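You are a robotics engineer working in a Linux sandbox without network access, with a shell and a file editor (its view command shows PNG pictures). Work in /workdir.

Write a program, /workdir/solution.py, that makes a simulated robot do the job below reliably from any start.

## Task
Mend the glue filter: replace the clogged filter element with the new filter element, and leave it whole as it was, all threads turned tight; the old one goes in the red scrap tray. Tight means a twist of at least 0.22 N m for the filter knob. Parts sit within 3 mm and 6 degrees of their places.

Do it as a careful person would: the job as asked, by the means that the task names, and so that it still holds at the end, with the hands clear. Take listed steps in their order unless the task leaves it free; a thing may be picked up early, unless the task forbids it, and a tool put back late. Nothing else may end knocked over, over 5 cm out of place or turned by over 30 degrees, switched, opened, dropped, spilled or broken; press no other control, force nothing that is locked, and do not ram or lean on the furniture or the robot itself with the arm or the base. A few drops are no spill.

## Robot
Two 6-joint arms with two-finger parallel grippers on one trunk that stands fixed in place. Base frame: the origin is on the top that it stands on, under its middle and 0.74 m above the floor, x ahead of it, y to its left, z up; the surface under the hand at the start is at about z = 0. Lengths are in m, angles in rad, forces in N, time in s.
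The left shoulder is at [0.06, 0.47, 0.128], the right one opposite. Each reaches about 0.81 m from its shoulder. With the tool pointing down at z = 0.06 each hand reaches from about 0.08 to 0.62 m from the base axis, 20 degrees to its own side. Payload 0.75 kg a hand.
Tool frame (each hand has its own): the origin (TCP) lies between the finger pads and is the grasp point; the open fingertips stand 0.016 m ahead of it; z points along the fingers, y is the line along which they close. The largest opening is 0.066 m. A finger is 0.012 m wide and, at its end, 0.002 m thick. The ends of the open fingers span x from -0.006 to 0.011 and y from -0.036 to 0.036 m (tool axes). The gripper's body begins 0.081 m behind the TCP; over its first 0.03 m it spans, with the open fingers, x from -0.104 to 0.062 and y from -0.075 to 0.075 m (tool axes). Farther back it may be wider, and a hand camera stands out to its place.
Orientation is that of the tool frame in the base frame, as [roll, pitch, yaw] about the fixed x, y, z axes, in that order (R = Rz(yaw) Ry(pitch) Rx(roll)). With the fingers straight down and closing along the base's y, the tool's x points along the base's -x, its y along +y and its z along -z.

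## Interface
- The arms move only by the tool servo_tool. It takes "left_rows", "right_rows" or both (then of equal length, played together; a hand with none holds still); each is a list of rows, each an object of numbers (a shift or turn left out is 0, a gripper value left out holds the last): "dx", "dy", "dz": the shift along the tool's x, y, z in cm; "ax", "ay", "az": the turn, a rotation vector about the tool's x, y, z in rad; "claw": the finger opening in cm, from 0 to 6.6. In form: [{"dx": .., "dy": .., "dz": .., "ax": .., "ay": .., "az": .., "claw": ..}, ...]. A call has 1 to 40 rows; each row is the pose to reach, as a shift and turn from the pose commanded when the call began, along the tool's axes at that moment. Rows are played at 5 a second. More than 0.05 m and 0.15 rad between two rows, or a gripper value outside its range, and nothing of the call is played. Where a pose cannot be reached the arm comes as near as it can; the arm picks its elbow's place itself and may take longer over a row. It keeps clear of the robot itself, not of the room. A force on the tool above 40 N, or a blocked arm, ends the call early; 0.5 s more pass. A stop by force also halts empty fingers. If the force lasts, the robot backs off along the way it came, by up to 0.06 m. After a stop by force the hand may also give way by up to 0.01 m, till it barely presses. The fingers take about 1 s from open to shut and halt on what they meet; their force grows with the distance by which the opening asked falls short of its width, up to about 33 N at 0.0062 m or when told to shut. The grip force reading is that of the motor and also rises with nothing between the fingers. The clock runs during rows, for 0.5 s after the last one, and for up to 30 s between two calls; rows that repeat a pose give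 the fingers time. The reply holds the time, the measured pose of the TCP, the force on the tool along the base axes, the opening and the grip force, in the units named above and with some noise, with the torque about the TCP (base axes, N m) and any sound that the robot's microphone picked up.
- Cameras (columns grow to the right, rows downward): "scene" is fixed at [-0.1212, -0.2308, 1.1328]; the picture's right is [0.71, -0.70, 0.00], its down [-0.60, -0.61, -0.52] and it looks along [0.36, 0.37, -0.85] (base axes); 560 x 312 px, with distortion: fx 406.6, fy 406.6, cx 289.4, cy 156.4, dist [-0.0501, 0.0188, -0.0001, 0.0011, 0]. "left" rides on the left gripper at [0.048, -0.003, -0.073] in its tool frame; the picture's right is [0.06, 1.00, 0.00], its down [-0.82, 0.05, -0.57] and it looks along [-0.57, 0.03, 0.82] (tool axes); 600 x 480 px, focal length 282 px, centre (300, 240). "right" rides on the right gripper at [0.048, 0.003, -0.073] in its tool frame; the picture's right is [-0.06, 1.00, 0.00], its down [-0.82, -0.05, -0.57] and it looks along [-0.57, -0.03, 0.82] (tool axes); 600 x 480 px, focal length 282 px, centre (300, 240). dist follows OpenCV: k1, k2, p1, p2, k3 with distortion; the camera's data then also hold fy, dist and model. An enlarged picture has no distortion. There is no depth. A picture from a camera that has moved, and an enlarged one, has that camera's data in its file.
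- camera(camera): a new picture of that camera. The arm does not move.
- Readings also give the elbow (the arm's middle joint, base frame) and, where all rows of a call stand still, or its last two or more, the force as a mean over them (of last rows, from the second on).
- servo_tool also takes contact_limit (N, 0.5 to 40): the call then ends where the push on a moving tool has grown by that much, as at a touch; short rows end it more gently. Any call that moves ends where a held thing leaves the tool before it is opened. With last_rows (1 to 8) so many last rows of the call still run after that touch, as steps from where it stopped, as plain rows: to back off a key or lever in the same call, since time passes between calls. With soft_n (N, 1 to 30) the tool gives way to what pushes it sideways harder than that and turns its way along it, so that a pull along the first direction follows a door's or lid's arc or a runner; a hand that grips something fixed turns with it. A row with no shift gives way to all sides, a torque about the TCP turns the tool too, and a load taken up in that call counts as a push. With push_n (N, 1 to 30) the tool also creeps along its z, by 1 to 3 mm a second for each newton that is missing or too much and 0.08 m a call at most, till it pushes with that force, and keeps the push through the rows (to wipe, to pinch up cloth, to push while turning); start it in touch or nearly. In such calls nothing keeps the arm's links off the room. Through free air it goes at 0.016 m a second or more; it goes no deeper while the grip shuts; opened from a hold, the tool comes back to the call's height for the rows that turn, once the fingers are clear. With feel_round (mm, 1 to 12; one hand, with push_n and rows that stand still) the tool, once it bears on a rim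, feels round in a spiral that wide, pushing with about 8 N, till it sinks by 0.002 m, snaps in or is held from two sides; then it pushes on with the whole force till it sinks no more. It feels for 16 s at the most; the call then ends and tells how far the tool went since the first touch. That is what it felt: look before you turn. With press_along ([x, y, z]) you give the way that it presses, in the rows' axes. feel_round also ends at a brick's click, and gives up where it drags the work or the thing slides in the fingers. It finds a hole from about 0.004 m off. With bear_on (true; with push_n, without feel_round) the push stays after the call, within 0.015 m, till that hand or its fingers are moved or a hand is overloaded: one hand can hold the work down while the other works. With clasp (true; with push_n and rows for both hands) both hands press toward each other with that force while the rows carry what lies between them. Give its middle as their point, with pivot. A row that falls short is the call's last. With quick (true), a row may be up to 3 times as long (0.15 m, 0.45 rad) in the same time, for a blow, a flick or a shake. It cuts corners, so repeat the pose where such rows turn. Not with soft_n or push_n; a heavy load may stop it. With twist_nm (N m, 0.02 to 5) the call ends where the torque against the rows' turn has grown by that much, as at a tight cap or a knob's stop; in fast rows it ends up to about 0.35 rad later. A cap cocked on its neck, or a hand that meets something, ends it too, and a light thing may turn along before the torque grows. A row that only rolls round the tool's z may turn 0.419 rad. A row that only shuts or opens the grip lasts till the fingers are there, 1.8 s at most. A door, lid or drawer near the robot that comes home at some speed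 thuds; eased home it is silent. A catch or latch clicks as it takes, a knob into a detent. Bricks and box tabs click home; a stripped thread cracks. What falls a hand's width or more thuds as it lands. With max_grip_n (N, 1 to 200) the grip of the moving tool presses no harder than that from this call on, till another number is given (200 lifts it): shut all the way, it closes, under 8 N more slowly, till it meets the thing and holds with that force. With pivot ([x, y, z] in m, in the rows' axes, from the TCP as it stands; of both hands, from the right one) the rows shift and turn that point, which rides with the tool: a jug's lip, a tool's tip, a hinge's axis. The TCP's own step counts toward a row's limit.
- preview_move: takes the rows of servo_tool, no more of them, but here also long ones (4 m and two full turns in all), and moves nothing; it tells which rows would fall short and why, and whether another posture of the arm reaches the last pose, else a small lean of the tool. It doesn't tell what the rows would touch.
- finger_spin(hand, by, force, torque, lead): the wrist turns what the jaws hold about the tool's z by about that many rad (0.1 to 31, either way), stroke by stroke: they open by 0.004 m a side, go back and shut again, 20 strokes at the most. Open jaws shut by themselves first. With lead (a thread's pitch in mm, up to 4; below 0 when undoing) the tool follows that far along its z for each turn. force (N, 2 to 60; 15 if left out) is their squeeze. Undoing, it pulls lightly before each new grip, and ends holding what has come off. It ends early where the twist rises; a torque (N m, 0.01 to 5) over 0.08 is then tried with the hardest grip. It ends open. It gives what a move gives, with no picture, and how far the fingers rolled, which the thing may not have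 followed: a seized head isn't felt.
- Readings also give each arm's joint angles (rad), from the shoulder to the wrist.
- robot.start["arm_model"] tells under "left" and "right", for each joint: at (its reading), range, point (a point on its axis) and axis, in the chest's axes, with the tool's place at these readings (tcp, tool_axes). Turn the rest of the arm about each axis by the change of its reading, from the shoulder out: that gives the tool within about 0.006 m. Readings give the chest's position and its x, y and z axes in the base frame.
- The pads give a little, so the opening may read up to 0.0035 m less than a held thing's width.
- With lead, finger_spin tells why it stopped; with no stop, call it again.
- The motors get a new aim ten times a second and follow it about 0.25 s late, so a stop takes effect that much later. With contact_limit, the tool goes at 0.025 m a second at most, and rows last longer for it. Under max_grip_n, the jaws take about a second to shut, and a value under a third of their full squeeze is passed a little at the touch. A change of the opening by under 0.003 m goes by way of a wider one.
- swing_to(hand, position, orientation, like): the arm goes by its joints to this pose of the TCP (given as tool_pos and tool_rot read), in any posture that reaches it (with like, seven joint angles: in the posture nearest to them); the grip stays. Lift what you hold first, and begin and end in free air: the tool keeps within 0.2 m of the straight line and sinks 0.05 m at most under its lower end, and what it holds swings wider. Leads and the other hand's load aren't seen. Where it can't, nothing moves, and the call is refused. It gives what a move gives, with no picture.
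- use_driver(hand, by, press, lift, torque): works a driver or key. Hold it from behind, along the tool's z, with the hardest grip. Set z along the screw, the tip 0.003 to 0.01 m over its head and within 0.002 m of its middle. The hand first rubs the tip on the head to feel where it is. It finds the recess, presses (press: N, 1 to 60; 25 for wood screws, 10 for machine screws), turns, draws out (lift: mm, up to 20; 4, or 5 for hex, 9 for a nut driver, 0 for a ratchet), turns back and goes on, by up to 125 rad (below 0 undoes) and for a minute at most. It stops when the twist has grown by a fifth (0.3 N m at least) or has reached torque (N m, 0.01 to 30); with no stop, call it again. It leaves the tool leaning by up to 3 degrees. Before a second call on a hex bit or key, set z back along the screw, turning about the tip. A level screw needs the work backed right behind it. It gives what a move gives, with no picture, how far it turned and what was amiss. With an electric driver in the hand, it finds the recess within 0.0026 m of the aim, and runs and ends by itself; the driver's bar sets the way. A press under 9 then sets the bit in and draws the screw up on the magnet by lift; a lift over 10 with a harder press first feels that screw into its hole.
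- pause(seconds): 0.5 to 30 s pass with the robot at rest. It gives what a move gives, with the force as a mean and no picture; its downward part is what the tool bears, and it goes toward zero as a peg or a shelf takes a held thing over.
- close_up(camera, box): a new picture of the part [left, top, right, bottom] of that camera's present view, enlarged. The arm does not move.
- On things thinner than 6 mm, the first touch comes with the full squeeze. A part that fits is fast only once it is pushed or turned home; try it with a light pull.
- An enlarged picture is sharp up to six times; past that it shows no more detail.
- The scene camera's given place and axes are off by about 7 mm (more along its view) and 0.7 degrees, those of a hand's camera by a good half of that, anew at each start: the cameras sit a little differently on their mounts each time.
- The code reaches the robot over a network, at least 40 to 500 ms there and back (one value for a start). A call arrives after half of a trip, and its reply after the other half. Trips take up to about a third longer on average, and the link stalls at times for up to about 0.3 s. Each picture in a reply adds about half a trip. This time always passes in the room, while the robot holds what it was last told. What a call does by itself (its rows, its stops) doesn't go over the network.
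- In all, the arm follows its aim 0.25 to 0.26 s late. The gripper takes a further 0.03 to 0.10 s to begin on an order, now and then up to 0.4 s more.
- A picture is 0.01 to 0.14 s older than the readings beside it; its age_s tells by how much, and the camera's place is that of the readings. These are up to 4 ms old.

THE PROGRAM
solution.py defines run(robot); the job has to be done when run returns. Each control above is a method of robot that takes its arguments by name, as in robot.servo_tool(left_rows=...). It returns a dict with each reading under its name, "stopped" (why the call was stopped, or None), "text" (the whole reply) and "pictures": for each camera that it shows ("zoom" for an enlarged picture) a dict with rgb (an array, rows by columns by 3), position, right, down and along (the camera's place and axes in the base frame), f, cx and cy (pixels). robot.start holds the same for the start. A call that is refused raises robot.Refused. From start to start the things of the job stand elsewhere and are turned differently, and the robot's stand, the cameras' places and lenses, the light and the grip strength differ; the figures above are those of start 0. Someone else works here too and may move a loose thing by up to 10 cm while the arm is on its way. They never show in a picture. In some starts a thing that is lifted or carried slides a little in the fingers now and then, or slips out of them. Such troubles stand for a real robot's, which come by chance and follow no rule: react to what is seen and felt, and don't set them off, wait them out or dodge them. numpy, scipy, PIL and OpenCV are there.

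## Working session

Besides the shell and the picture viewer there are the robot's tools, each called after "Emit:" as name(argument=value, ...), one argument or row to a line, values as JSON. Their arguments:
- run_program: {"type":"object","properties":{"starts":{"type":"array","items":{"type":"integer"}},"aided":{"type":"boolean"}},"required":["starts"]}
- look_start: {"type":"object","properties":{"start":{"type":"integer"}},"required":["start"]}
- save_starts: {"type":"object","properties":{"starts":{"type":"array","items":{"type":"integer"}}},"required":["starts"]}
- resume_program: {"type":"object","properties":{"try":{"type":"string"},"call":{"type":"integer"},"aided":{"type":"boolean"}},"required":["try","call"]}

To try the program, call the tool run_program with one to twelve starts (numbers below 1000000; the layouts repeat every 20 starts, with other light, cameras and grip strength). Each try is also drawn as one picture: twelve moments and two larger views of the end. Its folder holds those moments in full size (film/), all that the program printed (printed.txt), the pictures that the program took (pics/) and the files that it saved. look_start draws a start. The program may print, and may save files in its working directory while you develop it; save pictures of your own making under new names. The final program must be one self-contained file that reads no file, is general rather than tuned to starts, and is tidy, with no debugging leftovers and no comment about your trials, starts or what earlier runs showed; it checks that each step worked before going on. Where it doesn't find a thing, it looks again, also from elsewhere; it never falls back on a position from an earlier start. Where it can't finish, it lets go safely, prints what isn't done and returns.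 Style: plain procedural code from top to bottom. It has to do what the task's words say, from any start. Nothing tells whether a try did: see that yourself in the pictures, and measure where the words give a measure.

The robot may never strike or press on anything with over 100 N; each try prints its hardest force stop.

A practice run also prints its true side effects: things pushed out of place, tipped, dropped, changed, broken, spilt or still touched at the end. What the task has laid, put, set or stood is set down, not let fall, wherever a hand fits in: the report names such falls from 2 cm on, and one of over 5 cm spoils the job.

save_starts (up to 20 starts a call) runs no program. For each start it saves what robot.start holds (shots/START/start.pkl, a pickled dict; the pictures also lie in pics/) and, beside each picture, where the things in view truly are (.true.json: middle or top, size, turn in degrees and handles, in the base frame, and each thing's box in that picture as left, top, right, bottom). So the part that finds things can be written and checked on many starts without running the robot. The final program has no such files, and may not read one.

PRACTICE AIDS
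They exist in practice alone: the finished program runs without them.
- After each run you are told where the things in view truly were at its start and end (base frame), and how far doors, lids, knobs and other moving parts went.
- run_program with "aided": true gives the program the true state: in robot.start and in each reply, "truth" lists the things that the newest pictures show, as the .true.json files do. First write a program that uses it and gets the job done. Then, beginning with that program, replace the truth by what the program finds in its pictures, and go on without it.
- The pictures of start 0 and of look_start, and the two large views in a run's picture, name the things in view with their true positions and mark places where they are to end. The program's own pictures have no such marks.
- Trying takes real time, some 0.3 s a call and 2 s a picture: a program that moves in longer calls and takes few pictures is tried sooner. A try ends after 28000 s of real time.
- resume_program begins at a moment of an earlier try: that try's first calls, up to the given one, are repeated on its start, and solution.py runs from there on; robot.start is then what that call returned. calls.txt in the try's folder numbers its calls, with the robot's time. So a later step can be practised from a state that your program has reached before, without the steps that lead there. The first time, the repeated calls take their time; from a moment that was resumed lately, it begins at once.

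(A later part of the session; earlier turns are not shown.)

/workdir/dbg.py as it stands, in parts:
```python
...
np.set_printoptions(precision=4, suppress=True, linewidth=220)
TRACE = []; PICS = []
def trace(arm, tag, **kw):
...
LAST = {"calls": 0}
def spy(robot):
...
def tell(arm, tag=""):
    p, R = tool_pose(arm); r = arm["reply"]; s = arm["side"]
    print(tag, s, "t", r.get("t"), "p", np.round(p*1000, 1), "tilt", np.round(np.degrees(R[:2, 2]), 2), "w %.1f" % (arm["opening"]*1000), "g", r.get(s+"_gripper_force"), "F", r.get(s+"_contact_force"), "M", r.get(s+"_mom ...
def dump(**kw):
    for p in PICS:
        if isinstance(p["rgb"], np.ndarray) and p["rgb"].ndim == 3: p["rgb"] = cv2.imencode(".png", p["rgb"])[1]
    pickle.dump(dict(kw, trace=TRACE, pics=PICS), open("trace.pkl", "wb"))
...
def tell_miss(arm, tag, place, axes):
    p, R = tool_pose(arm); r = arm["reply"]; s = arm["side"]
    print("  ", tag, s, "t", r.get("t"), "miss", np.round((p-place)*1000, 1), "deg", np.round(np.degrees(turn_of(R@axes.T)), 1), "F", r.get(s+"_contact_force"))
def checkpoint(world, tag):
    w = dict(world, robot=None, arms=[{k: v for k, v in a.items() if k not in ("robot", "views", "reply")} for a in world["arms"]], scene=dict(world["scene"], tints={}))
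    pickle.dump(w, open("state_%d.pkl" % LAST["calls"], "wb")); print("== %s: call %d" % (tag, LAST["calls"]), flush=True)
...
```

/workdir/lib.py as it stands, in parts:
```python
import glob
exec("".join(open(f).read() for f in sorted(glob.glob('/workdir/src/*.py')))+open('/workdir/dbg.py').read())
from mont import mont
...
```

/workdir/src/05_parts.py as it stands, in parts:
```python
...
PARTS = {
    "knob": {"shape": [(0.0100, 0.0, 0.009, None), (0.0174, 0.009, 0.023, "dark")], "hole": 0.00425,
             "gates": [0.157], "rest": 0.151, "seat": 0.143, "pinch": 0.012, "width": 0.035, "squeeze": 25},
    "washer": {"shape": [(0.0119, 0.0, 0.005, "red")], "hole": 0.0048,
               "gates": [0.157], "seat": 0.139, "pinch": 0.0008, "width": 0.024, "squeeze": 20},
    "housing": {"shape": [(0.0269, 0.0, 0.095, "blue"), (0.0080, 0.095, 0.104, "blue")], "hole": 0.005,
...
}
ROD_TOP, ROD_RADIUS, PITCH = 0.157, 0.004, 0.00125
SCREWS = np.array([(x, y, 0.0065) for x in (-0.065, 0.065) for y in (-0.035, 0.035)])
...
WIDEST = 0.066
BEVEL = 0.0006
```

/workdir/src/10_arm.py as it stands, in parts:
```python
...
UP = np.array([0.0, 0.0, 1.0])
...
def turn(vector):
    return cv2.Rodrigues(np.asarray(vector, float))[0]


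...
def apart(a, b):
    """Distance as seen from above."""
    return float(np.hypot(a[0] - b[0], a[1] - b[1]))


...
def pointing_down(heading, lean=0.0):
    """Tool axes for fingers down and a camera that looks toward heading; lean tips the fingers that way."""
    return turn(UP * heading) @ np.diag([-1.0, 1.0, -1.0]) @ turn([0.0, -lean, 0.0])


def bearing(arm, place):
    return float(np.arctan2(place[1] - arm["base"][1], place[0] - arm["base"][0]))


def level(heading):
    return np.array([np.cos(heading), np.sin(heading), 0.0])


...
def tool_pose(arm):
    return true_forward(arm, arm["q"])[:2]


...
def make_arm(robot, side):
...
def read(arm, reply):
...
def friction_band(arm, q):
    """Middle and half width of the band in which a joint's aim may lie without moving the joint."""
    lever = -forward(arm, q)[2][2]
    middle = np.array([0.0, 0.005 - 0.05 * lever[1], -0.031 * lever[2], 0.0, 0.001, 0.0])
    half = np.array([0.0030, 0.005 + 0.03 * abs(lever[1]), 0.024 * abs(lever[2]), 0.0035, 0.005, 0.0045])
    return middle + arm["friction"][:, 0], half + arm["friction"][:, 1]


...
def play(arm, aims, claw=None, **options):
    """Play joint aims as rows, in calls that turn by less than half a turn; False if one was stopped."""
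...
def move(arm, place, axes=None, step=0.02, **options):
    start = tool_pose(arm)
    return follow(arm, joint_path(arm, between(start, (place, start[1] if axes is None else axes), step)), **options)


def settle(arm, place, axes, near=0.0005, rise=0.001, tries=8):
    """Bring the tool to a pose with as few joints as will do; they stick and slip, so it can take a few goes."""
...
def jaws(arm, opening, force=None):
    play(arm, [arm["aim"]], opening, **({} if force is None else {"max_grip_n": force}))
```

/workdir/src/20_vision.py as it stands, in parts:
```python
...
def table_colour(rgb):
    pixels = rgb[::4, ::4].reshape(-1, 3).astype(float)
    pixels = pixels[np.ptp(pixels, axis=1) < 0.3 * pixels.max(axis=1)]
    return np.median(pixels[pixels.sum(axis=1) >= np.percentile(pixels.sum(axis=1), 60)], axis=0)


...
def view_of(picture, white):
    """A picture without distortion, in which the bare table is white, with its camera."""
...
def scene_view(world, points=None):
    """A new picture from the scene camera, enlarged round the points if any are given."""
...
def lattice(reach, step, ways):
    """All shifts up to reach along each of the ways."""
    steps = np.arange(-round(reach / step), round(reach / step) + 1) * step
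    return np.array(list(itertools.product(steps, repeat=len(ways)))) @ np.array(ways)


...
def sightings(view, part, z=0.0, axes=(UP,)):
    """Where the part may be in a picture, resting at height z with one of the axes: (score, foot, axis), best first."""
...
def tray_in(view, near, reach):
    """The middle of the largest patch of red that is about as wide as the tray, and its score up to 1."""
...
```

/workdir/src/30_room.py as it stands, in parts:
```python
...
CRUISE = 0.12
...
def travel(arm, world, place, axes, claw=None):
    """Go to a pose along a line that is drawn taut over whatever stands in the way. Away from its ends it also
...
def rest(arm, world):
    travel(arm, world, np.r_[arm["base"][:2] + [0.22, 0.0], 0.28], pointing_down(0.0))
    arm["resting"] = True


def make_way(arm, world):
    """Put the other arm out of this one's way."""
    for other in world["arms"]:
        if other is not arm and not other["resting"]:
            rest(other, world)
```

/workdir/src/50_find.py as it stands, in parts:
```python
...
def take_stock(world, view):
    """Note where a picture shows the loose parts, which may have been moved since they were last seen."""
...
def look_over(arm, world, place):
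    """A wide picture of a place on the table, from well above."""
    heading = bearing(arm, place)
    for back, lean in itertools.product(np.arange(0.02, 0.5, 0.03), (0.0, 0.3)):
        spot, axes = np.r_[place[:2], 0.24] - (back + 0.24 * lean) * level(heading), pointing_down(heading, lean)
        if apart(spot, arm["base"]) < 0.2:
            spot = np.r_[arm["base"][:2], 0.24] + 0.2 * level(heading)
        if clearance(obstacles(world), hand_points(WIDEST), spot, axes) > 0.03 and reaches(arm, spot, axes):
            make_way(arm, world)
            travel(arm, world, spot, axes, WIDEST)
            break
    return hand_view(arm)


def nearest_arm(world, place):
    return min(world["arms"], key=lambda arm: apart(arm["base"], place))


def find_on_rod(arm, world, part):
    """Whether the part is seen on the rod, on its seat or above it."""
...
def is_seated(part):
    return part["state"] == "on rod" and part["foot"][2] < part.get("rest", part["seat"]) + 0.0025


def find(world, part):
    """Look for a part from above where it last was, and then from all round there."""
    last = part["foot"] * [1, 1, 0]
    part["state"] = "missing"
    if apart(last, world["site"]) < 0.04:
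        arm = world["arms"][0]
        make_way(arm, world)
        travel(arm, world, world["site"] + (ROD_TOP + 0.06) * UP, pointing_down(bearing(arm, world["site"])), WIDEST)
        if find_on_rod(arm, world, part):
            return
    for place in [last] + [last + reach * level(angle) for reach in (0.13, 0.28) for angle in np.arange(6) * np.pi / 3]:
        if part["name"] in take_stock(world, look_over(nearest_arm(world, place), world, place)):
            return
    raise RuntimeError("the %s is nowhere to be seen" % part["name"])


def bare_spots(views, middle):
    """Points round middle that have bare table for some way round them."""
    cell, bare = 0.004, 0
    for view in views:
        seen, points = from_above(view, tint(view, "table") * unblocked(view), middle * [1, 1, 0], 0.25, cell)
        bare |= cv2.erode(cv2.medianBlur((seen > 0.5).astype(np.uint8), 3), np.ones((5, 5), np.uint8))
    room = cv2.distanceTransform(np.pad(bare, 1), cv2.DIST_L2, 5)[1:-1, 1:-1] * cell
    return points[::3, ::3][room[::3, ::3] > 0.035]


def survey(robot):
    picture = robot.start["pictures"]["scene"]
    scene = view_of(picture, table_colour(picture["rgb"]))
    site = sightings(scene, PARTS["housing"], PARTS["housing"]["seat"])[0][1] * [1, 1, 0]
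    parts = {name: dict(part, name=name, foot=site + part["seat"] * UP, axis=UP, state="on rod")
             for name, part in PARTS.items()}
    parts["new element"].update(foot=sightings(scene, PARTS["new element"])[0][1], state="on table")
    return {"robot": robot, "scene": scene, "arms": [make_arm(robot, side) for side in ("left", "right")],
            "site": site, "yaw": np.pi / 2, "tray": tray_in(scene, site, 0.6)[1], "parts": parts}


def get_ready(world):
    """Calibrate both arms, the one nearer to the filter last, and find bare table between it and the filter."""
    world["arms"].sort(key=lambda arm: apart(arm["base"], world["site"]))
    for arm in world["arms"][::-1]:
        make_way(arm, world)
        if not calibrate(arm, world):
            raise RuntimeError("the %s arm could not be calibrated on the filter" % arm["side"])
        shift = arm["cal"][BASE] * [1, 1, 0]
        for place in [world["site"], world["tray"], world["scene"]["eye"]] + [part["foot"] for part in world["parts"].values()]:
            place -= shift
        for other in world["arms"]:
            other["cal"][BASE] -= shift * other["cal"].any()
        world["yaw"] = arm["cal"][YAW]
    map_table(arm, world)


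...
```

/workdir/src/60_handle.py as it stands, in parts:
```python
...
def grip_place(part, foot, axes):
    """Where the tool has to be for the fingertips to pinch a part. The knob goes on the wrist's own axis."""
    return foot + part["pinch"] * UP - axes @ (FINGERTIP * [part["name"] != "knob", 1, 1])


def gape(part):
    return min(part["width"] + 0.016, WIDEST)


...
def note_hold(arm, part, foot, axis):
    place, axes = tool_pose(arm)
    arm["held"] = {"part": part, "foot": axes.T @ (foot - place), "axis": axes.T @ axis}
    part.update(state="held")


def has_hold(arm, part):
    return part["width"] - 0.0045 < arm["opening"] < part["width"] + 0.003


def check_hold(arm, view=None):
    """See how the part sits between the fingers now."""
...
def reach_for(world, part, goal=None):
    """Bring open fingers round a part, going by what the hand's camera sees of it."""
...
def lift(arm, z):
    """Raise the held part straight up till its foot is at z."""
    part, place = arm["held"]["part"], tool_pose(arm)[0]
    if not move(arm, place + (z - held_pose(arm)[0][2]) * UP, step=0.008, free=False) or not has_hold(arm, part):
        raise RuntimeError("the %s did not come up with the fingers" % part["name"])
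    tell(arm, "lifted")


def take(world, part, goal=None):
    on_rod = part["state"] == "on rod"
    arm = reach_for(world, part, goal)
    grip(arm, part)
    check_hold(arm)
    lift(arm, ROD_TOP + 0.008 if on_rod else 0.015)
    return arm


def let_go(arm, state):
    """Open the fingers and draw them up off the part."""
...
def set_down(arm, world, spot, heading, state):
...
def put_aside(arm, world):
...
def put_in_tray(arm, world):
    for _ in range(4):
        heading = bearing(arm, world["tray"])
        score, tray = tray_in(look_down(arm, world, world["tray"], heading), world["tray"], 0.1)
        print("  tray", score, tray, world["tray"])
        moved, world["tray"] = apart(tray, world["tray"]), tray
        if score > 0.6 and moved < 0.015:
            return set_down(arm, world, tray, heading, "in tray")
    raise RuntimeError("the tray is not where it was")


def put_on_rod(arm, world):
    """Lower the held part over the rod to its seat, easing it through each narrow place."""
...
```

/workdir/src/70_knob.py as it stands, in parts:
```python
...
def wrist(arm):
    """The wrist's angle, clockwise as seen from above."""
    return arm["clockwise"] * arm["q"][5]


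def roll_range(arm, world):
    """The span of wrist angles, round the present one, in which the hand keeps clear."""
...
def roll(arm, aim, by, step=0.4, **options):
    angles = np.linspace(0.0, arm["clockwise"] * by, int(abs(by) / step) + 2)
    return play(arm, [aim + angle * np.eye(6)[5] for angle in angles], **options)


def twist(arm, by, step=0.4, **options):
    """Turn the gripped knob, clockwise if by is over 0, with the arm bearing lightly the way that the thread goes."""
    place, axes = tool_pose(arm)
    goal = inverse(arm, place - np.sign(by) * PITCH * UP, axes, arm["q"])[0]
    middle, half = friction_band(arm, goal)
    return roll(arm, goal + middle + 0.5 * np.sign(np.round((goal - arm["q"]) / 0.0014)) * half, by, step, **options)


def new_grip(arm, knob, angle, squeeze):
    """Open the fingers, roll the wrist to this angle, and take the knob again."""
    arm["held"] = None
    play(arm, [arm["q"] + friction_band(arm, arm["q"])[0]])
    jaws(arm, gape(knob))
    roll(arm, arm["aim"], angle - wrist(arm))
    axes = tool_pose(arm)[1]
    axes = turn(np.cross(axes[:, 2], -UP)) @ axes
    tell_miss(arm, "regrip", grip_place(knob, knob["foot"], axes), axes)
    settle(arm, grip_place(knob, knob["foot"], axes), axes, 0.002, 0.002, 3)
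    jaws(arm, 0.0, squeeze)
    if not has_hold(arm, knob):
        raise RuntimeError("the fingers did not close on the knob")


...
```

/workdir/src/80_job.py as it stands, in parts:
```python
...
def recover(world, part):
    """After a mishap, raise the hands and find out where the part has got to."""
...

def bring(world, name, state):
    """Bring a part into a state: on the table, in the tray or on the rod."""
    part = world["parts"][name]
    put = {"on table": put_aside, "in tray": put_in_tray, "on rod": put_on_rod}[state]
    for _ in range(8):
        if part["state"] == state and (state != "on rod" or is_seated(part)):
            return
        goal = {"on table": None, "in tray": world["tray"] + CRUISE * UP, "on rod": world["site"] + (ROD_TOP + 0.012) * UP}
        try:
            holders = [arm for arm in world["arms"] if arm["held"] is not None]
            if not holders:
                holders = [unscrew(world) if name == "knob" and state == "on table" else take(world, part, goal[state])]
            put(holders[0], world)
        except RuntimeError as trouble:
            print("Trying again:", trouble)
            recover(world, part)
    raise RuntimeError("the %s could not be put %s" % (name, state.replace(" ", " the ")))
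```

```bash
cd /workdir; cut -c1-190 runs/024_start0/printed.txt | tail -42
```

```text
   regrip left t 728.6 miss [ 1.1 -1.2  2.7] deg [-0.7  0.2  0. ] F [0.5, -1.2, -0.3]
screwed 22.4 left t 738.3 p [139.7  16.8 173.1] tilt [-0.03 -0.15] w 34.0 g 22.3 F [0.3, 0.9, -0.3] M [0.1, -0.03, 0.03] 
   regrip left t 744.7 miss [ 0.2 -1.3 -0.6] deg [-0.2 -0.   0. ] F [-0.1, -0.2, -1.0]
screwed 28.0 left t 750.9 p [139.9  16.6 172.1] tilt [ 0.15 -0.28] w 34.3 g 21.1 F [-0.5, 2.1, -0.3] M [-0.02, 0.17, 0.05] 
   regrip left t 757.3 miss [ 0.5 -1.9  0.4] deg [-0.5 -0.1 -0. ] F [0.4, -1.6, -0.2]
screwed 33.6 left t 763.4 p [140.2  15.9 172. ] tilt [ 0.08 -0.54] w 35.0 g 23.2 F [-0.2, -0.4, 1.7] M [0.15, 0.18, 0.03] 
== near: call 368
   regrip left t 769.9 miss [ 0.7 -2.4  2. ] deg [-0.8 -0.   0. ] F [0.1, -2.4, 1.2]
2.702 lag -0.006 M [-0.06, 0.22, 0.06] w 0.0345 yaw -95.0 [0.144, 0.167] None
2.803 lag -0.005 M [-0.04, 0.19, 0.03] w 0.0345 yaw -101.0 [0.144, 0.167] None
2.902 lag -0.006 M [-0.04, 0.23, 0.07] w 0.0345 yaw -106.0 [0.144, 0.167] None
3.001 lag -0.007 M [0.01, 0.19, 0.05] w 0.0345 yaw -112.0 [0.144, 0.167] None
3.100 lag -0.008 M [0.12, 0.34, 0.03] w 0.0345 yaw -117.0 [0.144, 0.167] None
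3.200 lag -0.008 M [-0.15, 0.21, 0.07] w 0.0343 yaw -123.0 [0.144, 0.167] None
3.305 lag -0.003 M [-0.17, 0.25, 0.08] w 0.0343 yaw -129.0 [0.144, 0.167] None
3.404 lag -0.004 M [-0.11, 0.25, 0.05] w 0.0343 yaw -134.0 [0.144, 0.167] None
3.502 lag -0.006 M [0.2, 0.38, 0.04] w 0.0343 yaw -140.0 [0.144, 0.167] None
3.599 lag -0.009 M [0.09, 0.22, 0.04] w 0.034 yaw -145.0 [0.144, 0.167] None
3.695 lag -0.013 M [-0.04, 0.18, 0.06] w 0.034 yaw -150.0 [0.144, 0.167] None
3.795 lag -0.013 M [0.05, 0.22, 0.07] w 0.034 yaw -156.0 [0.144, 0.167] None
3.847 lag -0.011 M [-0.06, 0.13, 0.05] w 0.034 yaw -158.0 [0.144, 0.167] None
3.901 lag -0.007 M [0.15, -0.07, 0.06] w 0.034 yaw -162.0 [0.144, 0.167] None
3.948 lag -0.010 M [-0.32, -0.09, 0.07] w 0.034 yaw -164.0 [0.144, 0.167] None
3.998 lag -0.010 M [-0.37, -0.06, 0.05] w 0.034 yaw -167.0 [0.144, 0.167] None
4.052 lag -0.006 M [-0.36, -0.1, 0.04] w 0.034 yaw -170.0 [0.144, 0.167] None
4.102 lag -0.006 M [0.28, -0.03, 0.11] w 0.034 yaw -173.0 [0.143, 0.166] None
4.145 lag -0.013 M [0.09, 0.06, 0.1] w 0.034 yaw -175.0 [0.143, 0.166] None
4.195 lag -0.013 M [-0.32, -0.02, 0.17] w 0.034 yaw -178.0 [0.143, 0.166] None
4.244 lag -0.014 M [0.15, 0.19, 0.19] w 0.034 yaw 180.0 [0.143, 0.166] None
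4.291 lag -0.017 M [0.24, 0.18, 0.17] w 0.034 yaw 177.0 [0.143, 0.166] None
4.336 lag -0.022 M [-0.16, 0.06, 0.2] w 0.0338 yaw 175.0 [0.143, 0.166] None
4.384 lag -0.024 M [-0.15, 0.07, 0.22] w 0.0338 yaw 172.0 [0.143, 0.166] None
4.431 lag -0.027 M [0.1, 0.09, 0.32] w 0.0338 yaw 170.0 [0.143, 0.166] None
4.477 lag -0.031 M [-0.02, 0.09, 0.31] w 0.0338 yaw 168.0 [0.143, 0.166] None
4.524 lag -0.034 M [0.06, 0.1, 0.37] w 0.0338 yaw 166.0 [0.143, 0.166] None
4.572 lag -0.036 M [-0.02, 0.1, 0.41] w 0.0338 yaw 164.0 [0.143, 0.166] None
4.615 lag -0.043 M [0.23, 0.12, 0.43] w 0.0338 yaw 162.0 [0.143, 0.166] None
4.665 lag -0.043 M [0.16, 0.18, 0.48] w 0.0338 yaw 160.0 [0.143, 0.166] None
4.714 lag -0.044 M [0.13, 0.1, 0.55] w 0.0338 yaw 158.0 [0.143, 0.166] None
4.760 lag -0.048 M [0.14, 0.05, 0.56] w 0.0338 yaw 156.0 [0.143, 0.166] None
4.809 lag -0.049 M [0.23, 0.03, 0.57] w 0.034 yaw 154.0 [0.143, 0.166] None
4.860 lag -0.048 M [0.28, 0.04, 0.61] w 0.034 yaw 152.0 [0.143, 0.166] None
```

```bash
cd /workdir; python3 - <<'EOF'
s=open('src/70_knob.py').read()
i=s.index("def new_grip")
s=s[:i]+'''def new_grip(arm, knob, angle):
    """Open the fingers, roll the wrist to this angle, and take the knob again."""
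    play(arm, [arm["q"] + friction_band(arm, arm["q"])[0]])
    jaws(arm, gape(knob))
    roll(arm, arm["aim"], angle - wrist(arm))
    axes = tool_pose(arm)[1]
    axes = turn(np.cross(axes[:, 2], -UP)) @ axes
    tell_miss(arm, "regrip", grip_place(knob, knob["foot"], axes), axes)
    settle(arm, grip_place(knob, knob["foot"], axes), axes, 0.002, 0.002, 3)
    jaws(arm, 0.0, knob["squeeze"])
    if not has_hold(arm, knob):
        raise RuntimeError("the fingers did not close on the knob")


def follow_thread(knob, by):
    """Note the knob's height after a clockwise turn."""
    z = np.clip(knob["foot"][2] - by * PITCH / (2 * np.pi), knob["seat"], knob["rest"])
    knob["foot"] = np.r_[knob["foot"][:2], z]


def twist_felt(arm):
    return arm["reply"][arm["side"] + "_moment"][2]


def unscrew(world, knob):
    """Undo the knob stroke by stroke, till it comes up with a light pull; gives the arm that holds it."""
    arm = reach_for(world, knob)
    low, high = roll_range(arm, world)
    print("range", low, high)
    for _ in range(int(80 / max(high - low, 1.0))):
        new_grip(arm, knob, high)
        if not twist(arm, low - high):
            raise RuntimeError("the hand was stopped in turning the knob")
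        follow_thread(knob, wrist(arm) - high)
        tell(arm, "twisted")
        if knob["foot"][2] > knob["rest"] - 0.0015:
            start = tool_pose(arm)[0]
            move(arm, start + 0.003 * UP, step=0.002, free=False)
            rise = tool_pose(arm)[0][2] - start[2]
            tell(arm, "rise %.1f" % (rise * 1000))
            if rise > 0.002:
                note_hold(arm, knob, knob["foot"] + rise * UP, UP)
                check_hold(arm)
                lift(arm, ROD_TOP + 0.008)
                return arm
    raise RuntimeError("the knob does not come off")


def screw_on(world, knob):
    """Run the knob down till it meets resistance, then turn it on in small steps till the twist is enough."""
    arm = reach_for(world, knob)
    low, high = roll_range(arm, world)
    idle = []
    for _ in range(int(70 / max(high - low, 1.0))):
        new_grip(arm, knob, low)
        near_seat = knob["foot"][2] < knob["seat"] + 0.002
        free = twist(arm, high - low, 0.2 if near_seat else 0.4, twist_nm=0.15)
        follow_thread(knob, wrist(arm) - low)
        tell(arm, "screwed %.1f" % (knob["foot"][2] * 1000))
        if not free:
            break
        idle.append(twist_felt(arm))
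    friction = np.clip(np.median(idle), 0.05, 0.2) if idle else 0.1
    new_grip(arm, knob, max(low, high - 3.0))
    firm = 0
    for _ in range(25):
        roll(arm, arm["aim"], 0.02 if firm else 0.06)
        tell(arm, "tighten")
        firm = firm + 1 if twist_felt(arm) - friction > TIGHT else 0
        if firm == 2:
            break
    play(arm, [arm["q"] + friction_band(arm, arm["q"])[0]])
    note_hold(arm, knob, knob["foot"], UP)
    let_go(arm, "on rod")
    if firm < 2 or not find_on_rod(arm, world, knob) or knob["foot"][2] > knob["seat"] + 0.0025:
        raise RuntimeError("the knob is not tight on its seat")
'''
open('src/70_knob.py','w').write(s)

s=open('src/05_parts.py').read()
s=s.replace('"width": 0.035, "squeeze": 25','"width": 0.035, "squeeze": 30')
s=s.replace("BEVEL = 0.0006","BEVEL = 0.0006\nTIGHT = 0.32")
open('src/05_parts.py','w').write(s)

s=open('src/50_find.py').read()
s=s.replace("travel(arm, world, spot, axes, WIDEST)\n            break","travel(arm, world, spot, axes, None if arm[\"held\"] else WIDEST)\n            break")
i=s.index("def find(world, part)"); j=s.index("def bare_spots")
s=s[:i]+'''def search(world, last):
    """Pictures from the hands in which to look for a thing: over its last place, then all round there."""
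    ring = [reach * level(angle) for reach in (0.13, 0.28) for angle in np.arange(6) * np.pi / 3]
    for place in last * [1, 1, 0] + np.array([np.zeros(3)] + ring):
        yield look_over(nearest_arm(world, place), world, place)


def find(world, part):
    part["state"] = "missing"
    if apart(part["foot"], world["site"]) < 0.04:
        arm = world["arms"][0]
        make_way(arm, world)
        travel(arm, world, world["site"] + (ROD_TOP + 0.06) * UP, pointing_down(bearing(arm, world["site"])), WIDEST)
        if find_on_rod(arm, world, part):
            return
    if not any(part["name"] in take_stock(world, view) for view in search(world, part["foot"])):
        raise RuntimeError("the %s is nowhere to be seen" % part["name"])


def find_tray(world):
    for view in search(world, world["tray"]):
        score, tray = tray_in(view, world["tray"], 0.4)
        if score > 0.6:
            world["tray"] = tray
            return
    raise RuntimeError("the tray is nowhere to be seen")


def find_at_start(world, part, z):
    """The foot of a part that rests at height z: from the scene camera, borne out by an enlarged picture,
    or else from the hands."""
    for wide in (world["scene"], None):
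        for _, foot, _ in sightings(wide or scene_view(world), part, z)[:3]:
            closer = sightings(scene_view(world, foot + lattice(0.12, 0.12, np.eye(3))), part, z)
            print("  start", part["name"], np.round(foot, 3), [(round(s, 2), np.round(f, 3)) for s, f, _ in closer[:3]])
            if closer and closer[0][0] > 0.5:
                return closer[0][1]
    for view in search(world, world["site"]):
        for score, foot, _ in sightings(view, part, z):
            if score > 0.55:
                return foot
    raise RuntimeError("the %s is nowhere to be seen" % part["name"])


'''+s[j:]
i=s.index("def survey"); j=s.index("def get_ready")
s=s[:i]+'''def make_world(robot):
    """All that is known of the room. Till the filter is found, the search starts ahead of the robot."""
    picture, ahead = robot.start["pictures"]["scene"], np.array([0.25, 0.0, 0.0])
    return {"robot": robot, "scene": view_of(picture, table_colour(picture["rgb"])),
            "arms": [make_arm(robot, side) for side in ("left", "right")],
            "site": ahead.copy(), "yaw": 0.0, "tray": ahead.copy(),
            "parts": {name: dict(part, name=name, foot=ahead.copy(), axis=UP, state="missing")
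                      for name, part in PARTS.items()}}


def survey(world):
    """Find the filter, the new element and the tray."""
    parts = world["parts"]
    world["site"] = find_at_start(world, parts["housing"], PARTS["housing"]["seat"]) * [1, 1, 0]
    for name in STACK:
        parts[name].update(foot=world["site"] + PARTS[name]["seat"] * UP, state="on rod")
    parts["new element"].update(foot=find_at_start(world, parts["new element"], 0.0), state="on table")
    score, world["tray"] = tray_in(world["scene"], world["site"], 0.6)
    print("  start tray", score, world["tray"])
    if score < 0.4:
        find_tray(world)


'''+s[j:]
open('src/50_find.py','w').write(s)

s=open('src/05_parts.py').read()
s=s.replace("ROD_TOP, ROD_RADIUS",'STACK = ["old element", "gasket", "disc", "housing", "washer", "knob"]\nROD_TOP, ROD_RADIUS')
open('src/05_parts.py','w').write(s)

s=open('src/60_handle.py').read()
s=s.replace('''def take(world, part, goal=None):
    on_rod''','''def take(world, part, goal=None):
    """Pick a part up, unless it is held already; gives the arm that holds it."""
    for arm in world["arms"]:
        if arm["held"] is not None:
            return arm
    on_rod''')
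s=s.replace('''        moved, world["tray"] = apart(tray, world["tray"]), tray
        if score > 0.6 and moved < 0.015:
            return set_down(arm, world, tray, heading, "in tray")
    raise RuntimeError("the tray is not where it was")''','''        if score < 0.6:
            find_tray(world)
            make_way(arm, world)
            continue
        moved, world["tray"] = apart(tray, world["tray"]), tray
        if moved < 0.015:
            return set_down(arm, world, tray, heading, "in tray")
    raise RuntimeError("the tray does not stay where it is")''')
open('src/60_handle.py','w').write(s)

s=open('src/80_job.py').read()
i=s.index("def bring")
s=s[:i]+'''def take_off(world, part):
    if part["name"] == "knob" and part["state"] == "on rod":
        unscrew(world, part)
    if part["state"] in ("on rod", "held"):
        put_aside(take(world, part), world)


def scrap(world, part):
    put_in_tray(take(world, part, world["tray"] + CRUISE * UP), world)


def put_on(world, part):
    if not is_seated(part):
        put_on_rod(take(world, part, world["site"] + (ROD_TOP + 0.012) * UP), world)


def tighten(world, knob):
    put_on(world, knob)
    screw_on(world, knob)


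def persist(world, step, part):
    """Do one step of the job; after a mishap, find the part and try again."""
    for _ in range(7):
        try:
            return step(world, part)
        except RuntimeError as trouble:
            print("Trying again:", trouble)
            recover(world, part)
    raise RuntimeError("it went wrong too often")


STEPS = ([(take_off, name, "taking off the " + name) for name in STACK[:0:-1]] +
         [(scrap, "old element", "putting the old element in the tray")] +
         [(put_on, name, "putting on the " + name) for name in ["new element"] + STACK[1:]] +
         [(tighten, "knob", "tightening the knob")])
'''
open('src/80_job.py','w').write(s)
EOF
cat > e3.py <<'EOF'

def run(robot):
    spy(robot)
    world = make_world(robot)
    try:
        survey(world)
        get_ready(world); checkpoint(world, "ready")
        for k, (step, name, words) in enumerate(STEPS):
            persist(world, step, world["parts"][name]); checkpoint(world, "%d %s" % (k, words))
        for arm in world["arms"]:
            if not arm["resting"]: rest(arm, world)
        print("DONE")
    except RuntimeError as e:
        print("FAILED", e)
    finally: dump(site=world["site"], arms={a["side"]: {k: v for k, v in a.items() if k not in ("robot", "views", "reply")} for a in world["arms"]})
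    print(summary())
EOF
python3 - <<'EOF'
s=open('/workdir/dbg.py').read()
s=s.replace("TRACE = []; PICS = []","""TRACE = []; PICS = []; LOG = []
import builtins
def print(*a, **k):
    line = " ".join(str(x) for x in a)
    if line.startswith(("Trying", "FAILED", "DONE", "Not done")) or line.startswith("   !") and "torque grew" not in line: LOG.append("#%d " % LAST["calls"] + line[:150])
    builtins.print(*a, **k)
def summary(): return " " * 2500 + "\\nSUMMARY " + "\\n".join(LOG)""")
open('/workdir/dbg.py','w').write(s)
EOF
./build.sh e3.py
```

```text
(no output)
```

Emit:
run_program(
  starts=[1,3,5],
  aided=true,
)

```text
start 1: the program ran to its end; ended at 891 s after 485 calls; force stops 0; side effects: none; picture: runs/025_start1/film.png
truly, at the start (base frame, m): new filter element middle [0.107, -0.147, 0.03], turned -156.0 degrees; filter housing middle [0.148, 0.02, 0.087], turned -90.0 degrees; filter knob middle [0.148, 0.02, 0.155], turned -90.0 degrees; red scrap tray top [0.248, 0.3, 0.004], turned -90.0 degrees; red scrap tray middle [0.248, 0.3, 0.018], turned -90.0 degrees
truly, at the end (base frame, m): filter housing middle [0.148, 0.02, 0.087], turned -90.0 degrees; fibre washer middle [0.148, 0.02, 0.141], turned -94.0 degrees; filter knob middle [0.148, 0.02, 0.155], turned 157.0 degrees; clogged filter element middle [0.248, 0.298, 0.034], turned -53.0 degrees; red scrap tray top [0.248, 0.3, 0.004], turned -90.0 degrees; red scrap tray middle [0.248, 0.3, 0.018], turned -90.0 degrees; leaflet middle [0.433, -0.09, 0.133], turned -75.0 degrees
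                                                                                                                                                                                                                                                                                                                                                                                                                                                                                                                                                                                                                                                                                                                                                                                                                                                                                                                                                                                                                                                                                                                                                                                                                                                                                                                                                                                                                                                                                                                                                                                                                                                                                                                                                                                                                                                                                                                                                                                                                                                                                                                                                                                                                                                         
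SUMMARY #134    ! left 281.7 stopped in row 8 (left hand): the force on the tool changed by as much as was asked; the commanded pose now lies on the row's line, as
#221 Trying again: the gasket is not where it was
#404 Trying again: the knob is not tight on its seat
#458 Trying again: the knob is not tight on its seat
#485 DONE

start 3: the program ran to its end; ended at 769 s after 368 calls; force stops 0; side effects: none; picture: runs/025_start3/film.png
truly, at the start (base frame, m): new filter element middle [0.263, 0.131, 0.03], turned -152.0 degrees; filter housing middle [0.148, 0.07, 0.087], turned -90.0 degrees; filter knob middle [0.148, 0.07, 0.155], turned -90.0 degrees; red scrap tray top [0.248, 0.35, 0.004], turned -90.0 degrees; red scrap tray middle [0.248, 0.35, 0.018], turned -90.0 degrees; leaflet middle [0.465, 0.161, 0.133], turned -100.0 degrees
truly, at the end (base frame, m): filter housing middle [0.148, 0.071, 0.087], turned -90.0 degrees; fibre washer middle [0.147, 0.07, 0.141], turned -67.0 degrees; filter knob middle [0.148, 0.07, 0.155], turned -178.0 degrees; clogged filter element middle [0.253, 0.344, 0.034], turned -47.0 degrees; red scrap tray top [0.248, 0.35, 0.004], turned -90.0 degrees; red scrap tray middle [0.248, 0.35, 0.018], turned -90.0 degrees; leaflet middle [0.465, 0.161, 0.133], turned -100.0 degrees
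                                                                                                                                                                                                                                                                                                                                                                                                                                                                                                                                                                                                                                                                                                                                                                                                                                                                                                                                                                                                                                                                                                                                                                                                                                                                                                                                                                                                                                                                                                                                                                                                                                                                                                                                                                                                                                                                                                                                                                                                                                                                                                                                                                                                                                                                                                                                                                                                                                                                                                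                                                                                 
SUMMARY #368 DONE

start 5: the program ran to its end; ended at 608 s after 274 calls; force stops 0; side effects: ft clogged is still touched; picture: runs/025_start5/film.png
truly, at the start (base frame, m): new filter element middle [0.218, 0.114, 0.03], turned 170.0 degrees; filter housing middle [0.102, 0.03, 0.087], turned 90.0 degrees; filter knob middle [0.102, 0.03, 0.155], turned 90.0 degrees; red scrap tray top [0.002, -0.25, 0.004], turned 90.0 degrees; red scrap tray middle [0.002, -0.25, 0.018], turned 90.0 degrees
truly, at the end (base frame, m): new filter element middle [0.218, 0.114, 0.03], turned 170.0 degrees; element gasket middle [0.144, 0.184, 0.004], turned 118.0 degrees; end disc middle [0.011, 0.218, 0.007], turned 74.0 degrees; filter housing middle [0.215, 0.281, 0.052], turned 123.0 degrees; fibre washer middle [0.082, 0.267, 0.003], turned 91.0 degrees; filter knob middle [0.083, 0.209, 0.012], turned 75.0 degrees; clogged filter element middle [-0.011, -0.194, 0.15], turned 114.0 degrees; red scrap tray top [0.002, -0.25, 0.004], turned 90.0 degrees; red scrap tray middle [0.002, -0.25, 0.018], turned 90.0 degrees; leaflet middle [-0.223, 0.127, 0.133], turned 73.0 degrees
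                                                                                                                                                                                                                                                                                                                                                                                                                                                                                                                                                                                                                                                                                                                                                                                                                                                                                                                                                                                                                                                                                                                                                                                                                                                                                                                                                                                                                                                                                                                                                                                                                                                                                                                                                                                                                                                                                                                                                                                                 
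SUMMARY #171    ! left 384.1 stopped in row 8 (left hand): the force on the tool changed by as much as was asked; the commanded pose now lies on the row's line, as
#219 Trying again: the tray does not stay where it is
#228 Trying again: the tray does not stay where it is
#237 Trying again: the tray does not stay where it is
#246 Trying again: the tray does not stay where it is
#255 Trying again: the tray does not stay where it is
#264 Trying again: the tray does not stay where it is
#273 Trying again: the tray does not stay where it is
#274 FAILED it went wrong too often
```

```bash
cd /workdir; python3 - <<'EOF'
s=open('/workdir/dbg.py').read()
s=s.replace("""    builtins.print(*a, **k)
def summary(): return " " * 2500 + "\\nSUMMARY " + "\\n".join(LOG)""","""    builtins.print(*a, file=open("log.txt", "a"))
def summary(): builtins.print("\\n".join(LOG)); return """"")
s=s.replace('builtins.print("\\n".join(LOG)); return ','builtins.print("\\n".join(LOG)); return ""')
open('/workdir/dbg.py','w').write(s)
EOF
grep -n "summary" dbg.py; grep -n -E "start|cal |tray" runs/025_start5/printed.txt | cut -c1-260 | head -20; echo; grep -A200 "putting on the knob" runs/025_start1/printed.txt | cut -c1-170 | grep -v regrip | head -60
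```

```text
11:def summary(): builtins.print("\n".join(LOG)); return ""
1:  start housing [0.102 0.036 0.035] [(0.52, array([0.102, 0.035, 0.035])), (0.17, array([0.225, 0.109, 0.035]))]
2:  start new element [0.217 0.12  0.   ] [(0.59, array([0.221, 0.12 , 0.   ])), (0.24, array([0.095, 0.044, 0.   ]))]
3:  start tray 0.8510711193084717 [-0.0058 -0.2485  0.004 ]
4:right cal [   3.8    3.4    9.9  -21.6   26.3   -1.7   -8.4  -10.1   -5.2   -3.9   -1.1   -1.1    8.2   -5.    -1.7    3.4   -1.1    2.3   -3.7    0.1    0.6 1574. ] 0.9948770491803278 7
5:left cal [   8.5    1.2   57.4  -17.2  -44.6    3.3   -4.9   -3.1   -5.2   -2.2    4.3   -1.8    3.     2.8    5.9    6.1   -0.2   -3.6   -9.7    0.5   -0.4 1553.8] 0.9941002949852508 7
6:tray [-0.01  -0.258  0.004] [-0.01  -0.298  0.004] 0.6872190237045288 462
117:  tray 0.828831672668457 [ 0.002 -0.258  0.004] [-0.01  -0.298  0.004]
120:  tray 0.8111760020256042 [-0.002 -0.238  0.004] [ 0.002 -0.258  0.004]
123:  tray 0.7988016605377197 [-0.01  -0.222  0.004] [-0.002 -0.238  0.004]
126:  tray 0.8413420915603638 [ 0.002 -0.242  0.004] [-0.01  -0.222  0.004]
127:Trying again: the tray does not stay where it is
130:  tray 0.8142797350883484 [-0.006 -0.226  0.004] [ 0.002 -0.242  0.004]
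133:  tray 0.8319460153579712 [ 0.002 -0.242  0.004] [-0.006 -0.226  0.004]
136:  tray 0.8047885894775391 [-0.006 -0.226  0.004] [ 0.002 -0.242  0.004]
139:  tray 0.831683337688446 [ 0.002 -0.242  0.004] [-0.006 -0.226  0.004]
140:Trying again: the tray does not stay where it is
143:  tray 0.8094847202301025 [-0.006 -0.226  0.004] [ 0.002 -0.242  0.004]
146:  tray 0.8312578797340393 [ 0.002 -0.242  0.004] [-0.006 -0.226  0.004]
149:  tray 0.8031987547874451 [-0.006 -0.226  0.004] [ 0.002 -0.242  0.004]
152:  tray 0.832940936088562 [ 0.002 -0.242  0.004] [-0.006 -0.226  0.004]

== 11 putting on the knob: call 332
  see #334 knob on rod foot [140.1  18.9 150.1] moved [-0.3  0.1  0.2] tilt [0.  0.1] share 0.71 TRUE [0.148, 0.02, 0.162] foot [0.151, 0.174] tilt 0
   hover left t 675.1 miss [-0.1 -1.  28.5] deg [-0.1  0.  -0.2] F [0.3, -3.7, 1.0]
   down left t 677.8 miss [-0.2 -0.1  0.3] deg [-0.   0.1 -0.1] F [0.6, -2.0, 0.4]
   settled left t 677.8 miss [-0.2 -0.1  0.3] deg [-0.   0.1 -0.1] F [0.6, -2.0, 0.4]
screwed 148.8 left t 689.5 p [141.4  18.5 176.5] tilt [-0.18 -0.21] w 34.3 g 33.2 F [0.9, -2.4, 0.7] M [0.11, 0.09, 0.07] 
screwed 147.7 left t 701.3 p [141.3  18.7 176.7] tilt [-0.24 -0.26] w 34.7 g 32.6 F [0.6, -3.9, 1.3] M [0.14, 0.05, 0.05] 
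screwed 146.6 left t 713.0 p [141.2  19.  176.5] tilt [-0.35 -0.32] w 34.0 g 32.9 F [0.7, 0.9, 0.1] M [0.04, 0.0, 0.04] 
screwed 145.5 left t 726.9 p [140.6  19.8 172.5] tilt [-0.24 -0.11] w 34.3 g 33.2 F [-0.4, -3.0, 0.6] M [-0.13, 0.32, 0.06] 
   ! left 737.9 stopped in row 9 (left hand): the torque grew by the amount asked; the commanded pose is now the measured one []
screwed 144.9 left t 738.7 p [140.6  18.8 172.8] tilt [-0.22 -1.15] w 34.7 g 33.4 F [-0.4, -4.8, 1.9] M [0.18, 0.06, -0.03] 
tighten left t 746.0 p [140.4  19.4 173.3] tilt [ 0.14 -0.09] w 34.0 g 33.5 F [-1.0, 1.1, -0.4] M [-0.06, -0.14, 0.02] 
tighten left t 747.0 p [140.4  19.4 173.3] tilt [ 0.23 -0.06] w 34.0 g 33.8 F [-0.7, 3.1, -3.0] M [-0.19, -0.11, 0.04] 
tighten left t 748.0 p [140.4  19.5 173.3] tilt [ 0.14 -0.09] w 34.0 g 32.6 F [-0.3, -0.1, 0.5] M [0.03, -0.01, 0.01] 
tighten left t 749.0 p [140.5  19.5 173.3] tilt [ 0.12 -0.12] w 34.0 g 33.0 F [-0.4, 2.0, -2.9] M [-0.21, -0.03, 0.04] 
tighten left t 750.1 p [140.5  19.5 173.2] tilt [ 0.14 -0.02] w 34.0 g 32.8 F [0.3, -0.1, 0.1] M [0.03, -0.11, 0.06] 
tighten left t 751.2 p [140.5  19.5 173.2] tilt [ 0.12 -0.06] w 34.0 g 32.8 F [-0.4, 0.5, -0.3] M [0.01, -0.09, 0.07] 
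tighten left t 752.3 p [140.5  19.5 173.2] tilt [ 0.1  -0.09] w 34.0 g 33.3 F [-0.6, 3.0, -3.3] M [-0.25, 0.01, 0.05] 
tighten left t 753.2 p [140.5  19.6 173.2] tilt [ 0.14 -0.03] w 34.0 g 33.0 F [0.1, 2.2, 0.5] M [-0.09, 0.03, 0.02] 
tighten left t 754.2 p [140.6  19.6 173.2] tilt [ 0.12 -0.03] w 34.0 g 32.8 F [-0.6, 3.8, -3.3] M [-0.29, -0.02, 0.06] 
tighten left t 755.3 p [140.5  19.6 173.2] tilt [ 0.1  -0.09] w 34.0 g 32.9 F [1.0, -0.1, 1.0] M [0.01, 0.18, 0.05] 
tighten left t 756.2 p [140.6  19.6 173.2] tilt [-0.02 -0.02] w 34.0 g 32.6 F [-0.8, 3.9, -5.2] M [-0.25, -0.02, 0.05] 
tighten left t 757.2 p [140.7  19.6 173.1] tilt [-0.06  0.05] w 34.0 g 33.2 F [-1.2, 4.4, -4.1] M [-0.29, -0.06, 0.02] 
tighten left t 758.4 p [140.7  19.6 173.1] tilt [-0.04  0.08] w 34.0 g 32.9 F [-1.0, 2.9, 0.4] M [-0.06, 0.06, 0.06] 
tighten left t 759.4 p [140.8  19.5 173.1] tilt [-0.04  0.06] w 34.0 g 33.4 F [-0.1, -2.3, 4.2] M [0.23, 0.04, 0.07] 
tighten left t 760.3 p [140.8  19.5 173.1] tilt [0.08 0.02] w 34.0 g 32.8 F [-0.9, 1.6, -5.5] M [-0.17, -0.37, 0.06] 
tighten left t 761.3 p [140.8  19.5 173.1] tilt [-0.04  0.11] w 34.0 g 32.8 F [-1.5, 3.6, -7.4] M [-0.24, -0.38, 0.06] 
tighten left t 762.4 p [140.9  19.5 173.1] tilt [-0.04  0.06] w 34.0 g 33.5 F [-0.9, 0.7, -3.0] M [-0.14, -0.31, 0.09] 
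tighten left t 763.6 p [141.1  19.5 173.1] tilt [-0.01  0.05] w 34.0 g 33.1 F [-1.2, 3.6, -5.3] M [-0.31, -0.34, 0.07] 
tighten left t 764.6 p [141.2  19.4 173.1] tilt [-0.02  0.06] w 34.0 g 33.0 F [-0.4, -0.5, -1.2] M [-0.11, -0.26, 0.08] 
tighten left t 765.7 p [141.3  19.5 173.1] tilt [0.06 0.15] w 34.0 g 33.3 F [-1.8, 2.3, -5.4] M [-0.29, -0.32, 0.05] 
tighten left t 766.7 p [141.2  19.5 173.1] tilt [0.05 0.07] w 34.0 g 32.9 F [-0.8, -0.6, -0.8] M [-0.06, -0.24, 0.07] 
tighten left t 767.7 p [141.3  19.4 173.1] tilt [0.02 0.1 ] w 34.0 g 33.0 F [-0.4, -0.2, 1.9] M [-0.02, -0.16, 0.08] 
tighten left t 768.7 p [141.3  19.4 173.1] tilt [0.01 0.09] w 34.0 g 33.3 F [-2.1, 2.3, 0.2] M [-0.28, -0.28, 0.01] 
tighten left t 769.6 p [141.4  19.3 173.1] tilt [0.03 0.14] w 34.0 g 33.0 F [-1.4, 3.0, -0.6] M [-0.29, -0.32, 0.06] 
tighten left t 770.6 p [141.3  19.4 173. ] tilt [0.01 0.16] w 34.0 g 33.3 F [-2.2, -0.1, 1.4] M [0.03, -0.13, 0.06] 
Trying again: the knob is not tight on its seat
  see #408 knob missing foot [140.1  19.  145. ] moved [-0.2  0.3 -5. ] tilt [-0.1 -0.2] share 0.74 TRUE [0.148, 0.02, 0.157] foot [0.146, 0.169] tilt 0
  see #410 knob on rod foot [140.3  18.9 144.6] moved [ 0.   0.1 -0.4] tilt [0.1 0. ] share 0.73 TRUE [0.148, 0.02, 0.157] foot [0.146, 0.169] tilt 0
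   hover left t 783.3 miss [-0.1 -0.  29.4] deg [ 0.1 -0.2 -0.1] F [-0.3, -2.2, 1.3]
   down left t 787.0 miss [-0.2  0.1  0.6] deg [-0.   0.1 -0.1] F [-0.2, 1.6, -2.7]
   settled left t 787.0 miss [-0.2  0.1  0.6] deg [-0.   0.1 -0.1] F [-0.2, 1.6, -2.7]
screwed 143.9 left t 802.1 p [141.   19.1 171.2] tilt [-0.14  0.07] w 34.0 g 33.1 F [0.9, -3.9, 4.5] M [0.03, 0.32, -0.01] 
   ! left 810.9 stopped in row 4 (left hand): the torque grew by the amount asked; the commanded pose is now the measured one []
screwed 143.8 left t 811.6 p [140.9  18.2 171.5] tilt [ 0.12 -0.19] w 34.7 g 33.3 F [0.3, -2.1, 0.2] M [0.11, 0.01, -0.03] 
tighten left t 817.7 p [140.2  19.7 172. ] tilt [ 0.11 -0.4 ] w 33.7 g 32.7 F [0.7, -0.5, -0.6] M [-0.15, 0.05, 0.03] 
tighten left t 818.8 p [140.2  19.7 171.9] tilt [ 0.18 -0.37] w 33.7 g 32.9 F [1.2, -3.6, 0.1] M [0.08, 0.06, 0.04] 
tighten left t 819.8 p [140.3  19.8 171.9] tilt [ 0.09 -0.4 ] w 33.7 g 32.9 F [0.0, 0.4, -0.5] M [-0.18, 0.06, 0.05] 
tighten left t 820.7 p [140.4  19.8 171.9] tilt [ 0.17 -0.4 ] w 33.7 g 32.6 F [0.2, -0.3, -0.9] M [-0.22, 0.16, 0.01] 
tighten left t 821.7 p [140.4  19.8 171.9] tilt [ 0.12 -0.43] w 33.7 g 32.5 F [0.4, -0.6, 0.2] M [-0.24, 0.22, 0.08] 
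tighten left t 822.7 p [140.5  19.8 171.9] tilt [ 0.02 -0.4 ] w 33.7 g 33.5 F [-0.2, 1.8, -3.5] M [-0.34, 0.02, 0.05] 
tighten left t 823.6 p [140.5  19.8 171.9] tilt [ 0.09 -0.44] w 33.7 g 32.5 F [-0.8, 3.1, -5.1] M [-0.36, 0.06, 0.06] 
tighten left t 824.6 p [140.6  19.9 171.9] tilt [ 0.11 -0.37] w 33.7 g 33.0 F [1.0, -4.3, 0.6] M [-0.04, 0.24, 0.07] 
tighten left t 825.7 p [140.7  19.9 171.9] tilt [ 0.12 -0.38] w 33.7 g 33.0 F [1.3, -0.3, -0.1] M [-0.17, -0.01, 0.07] 
tighten left t 826.6 p [140.7  19.9 171.8] tilt [ 0.09 -0.38] w 33.7 g 32.4 F [0.1, -0.1, 0.0] M [-0.17, -0.03, 0.02] 
tighten left t 827.6 p [140.8  19.9 171.8] tilt [ 0.07 -0.34] w 33.7 g 32.8 F [0.2, -0.9, 0.1] M [-0.21, 0.13, 0.06] 
tighten left t 828.6 p [140.9  19.9 171.8] tilt [ 0.06 -0.3 ] w 33.7 g 33.0 F [0.5, 0.3, -0.4] M [-0.16, 0.13, 0.01] 
tighten left t 829.6 p [140.9  19.9 171.8] tilt [ 0.11 -0.34] w 33.7 g 32.8 F [0.4, -4.0, -0.1] M [0.08, 0.32, 0.07] 
tighten left t 830.5 p [141.   19.8 171.8] tilt [ 0.1  -0.32] w 33.7 g 33.5 F [0.0, 2.9, -2.2] M [-0.3, 0.09, 0.06] 
tighten left t 831.7 p [141.1  19.8 171.8] tilt [ 0.1  -0.32] w 33.7 g 33.4 F [-0.6, 1.3, -0.6] M [-0.18, 0.05, 0.04] 
```

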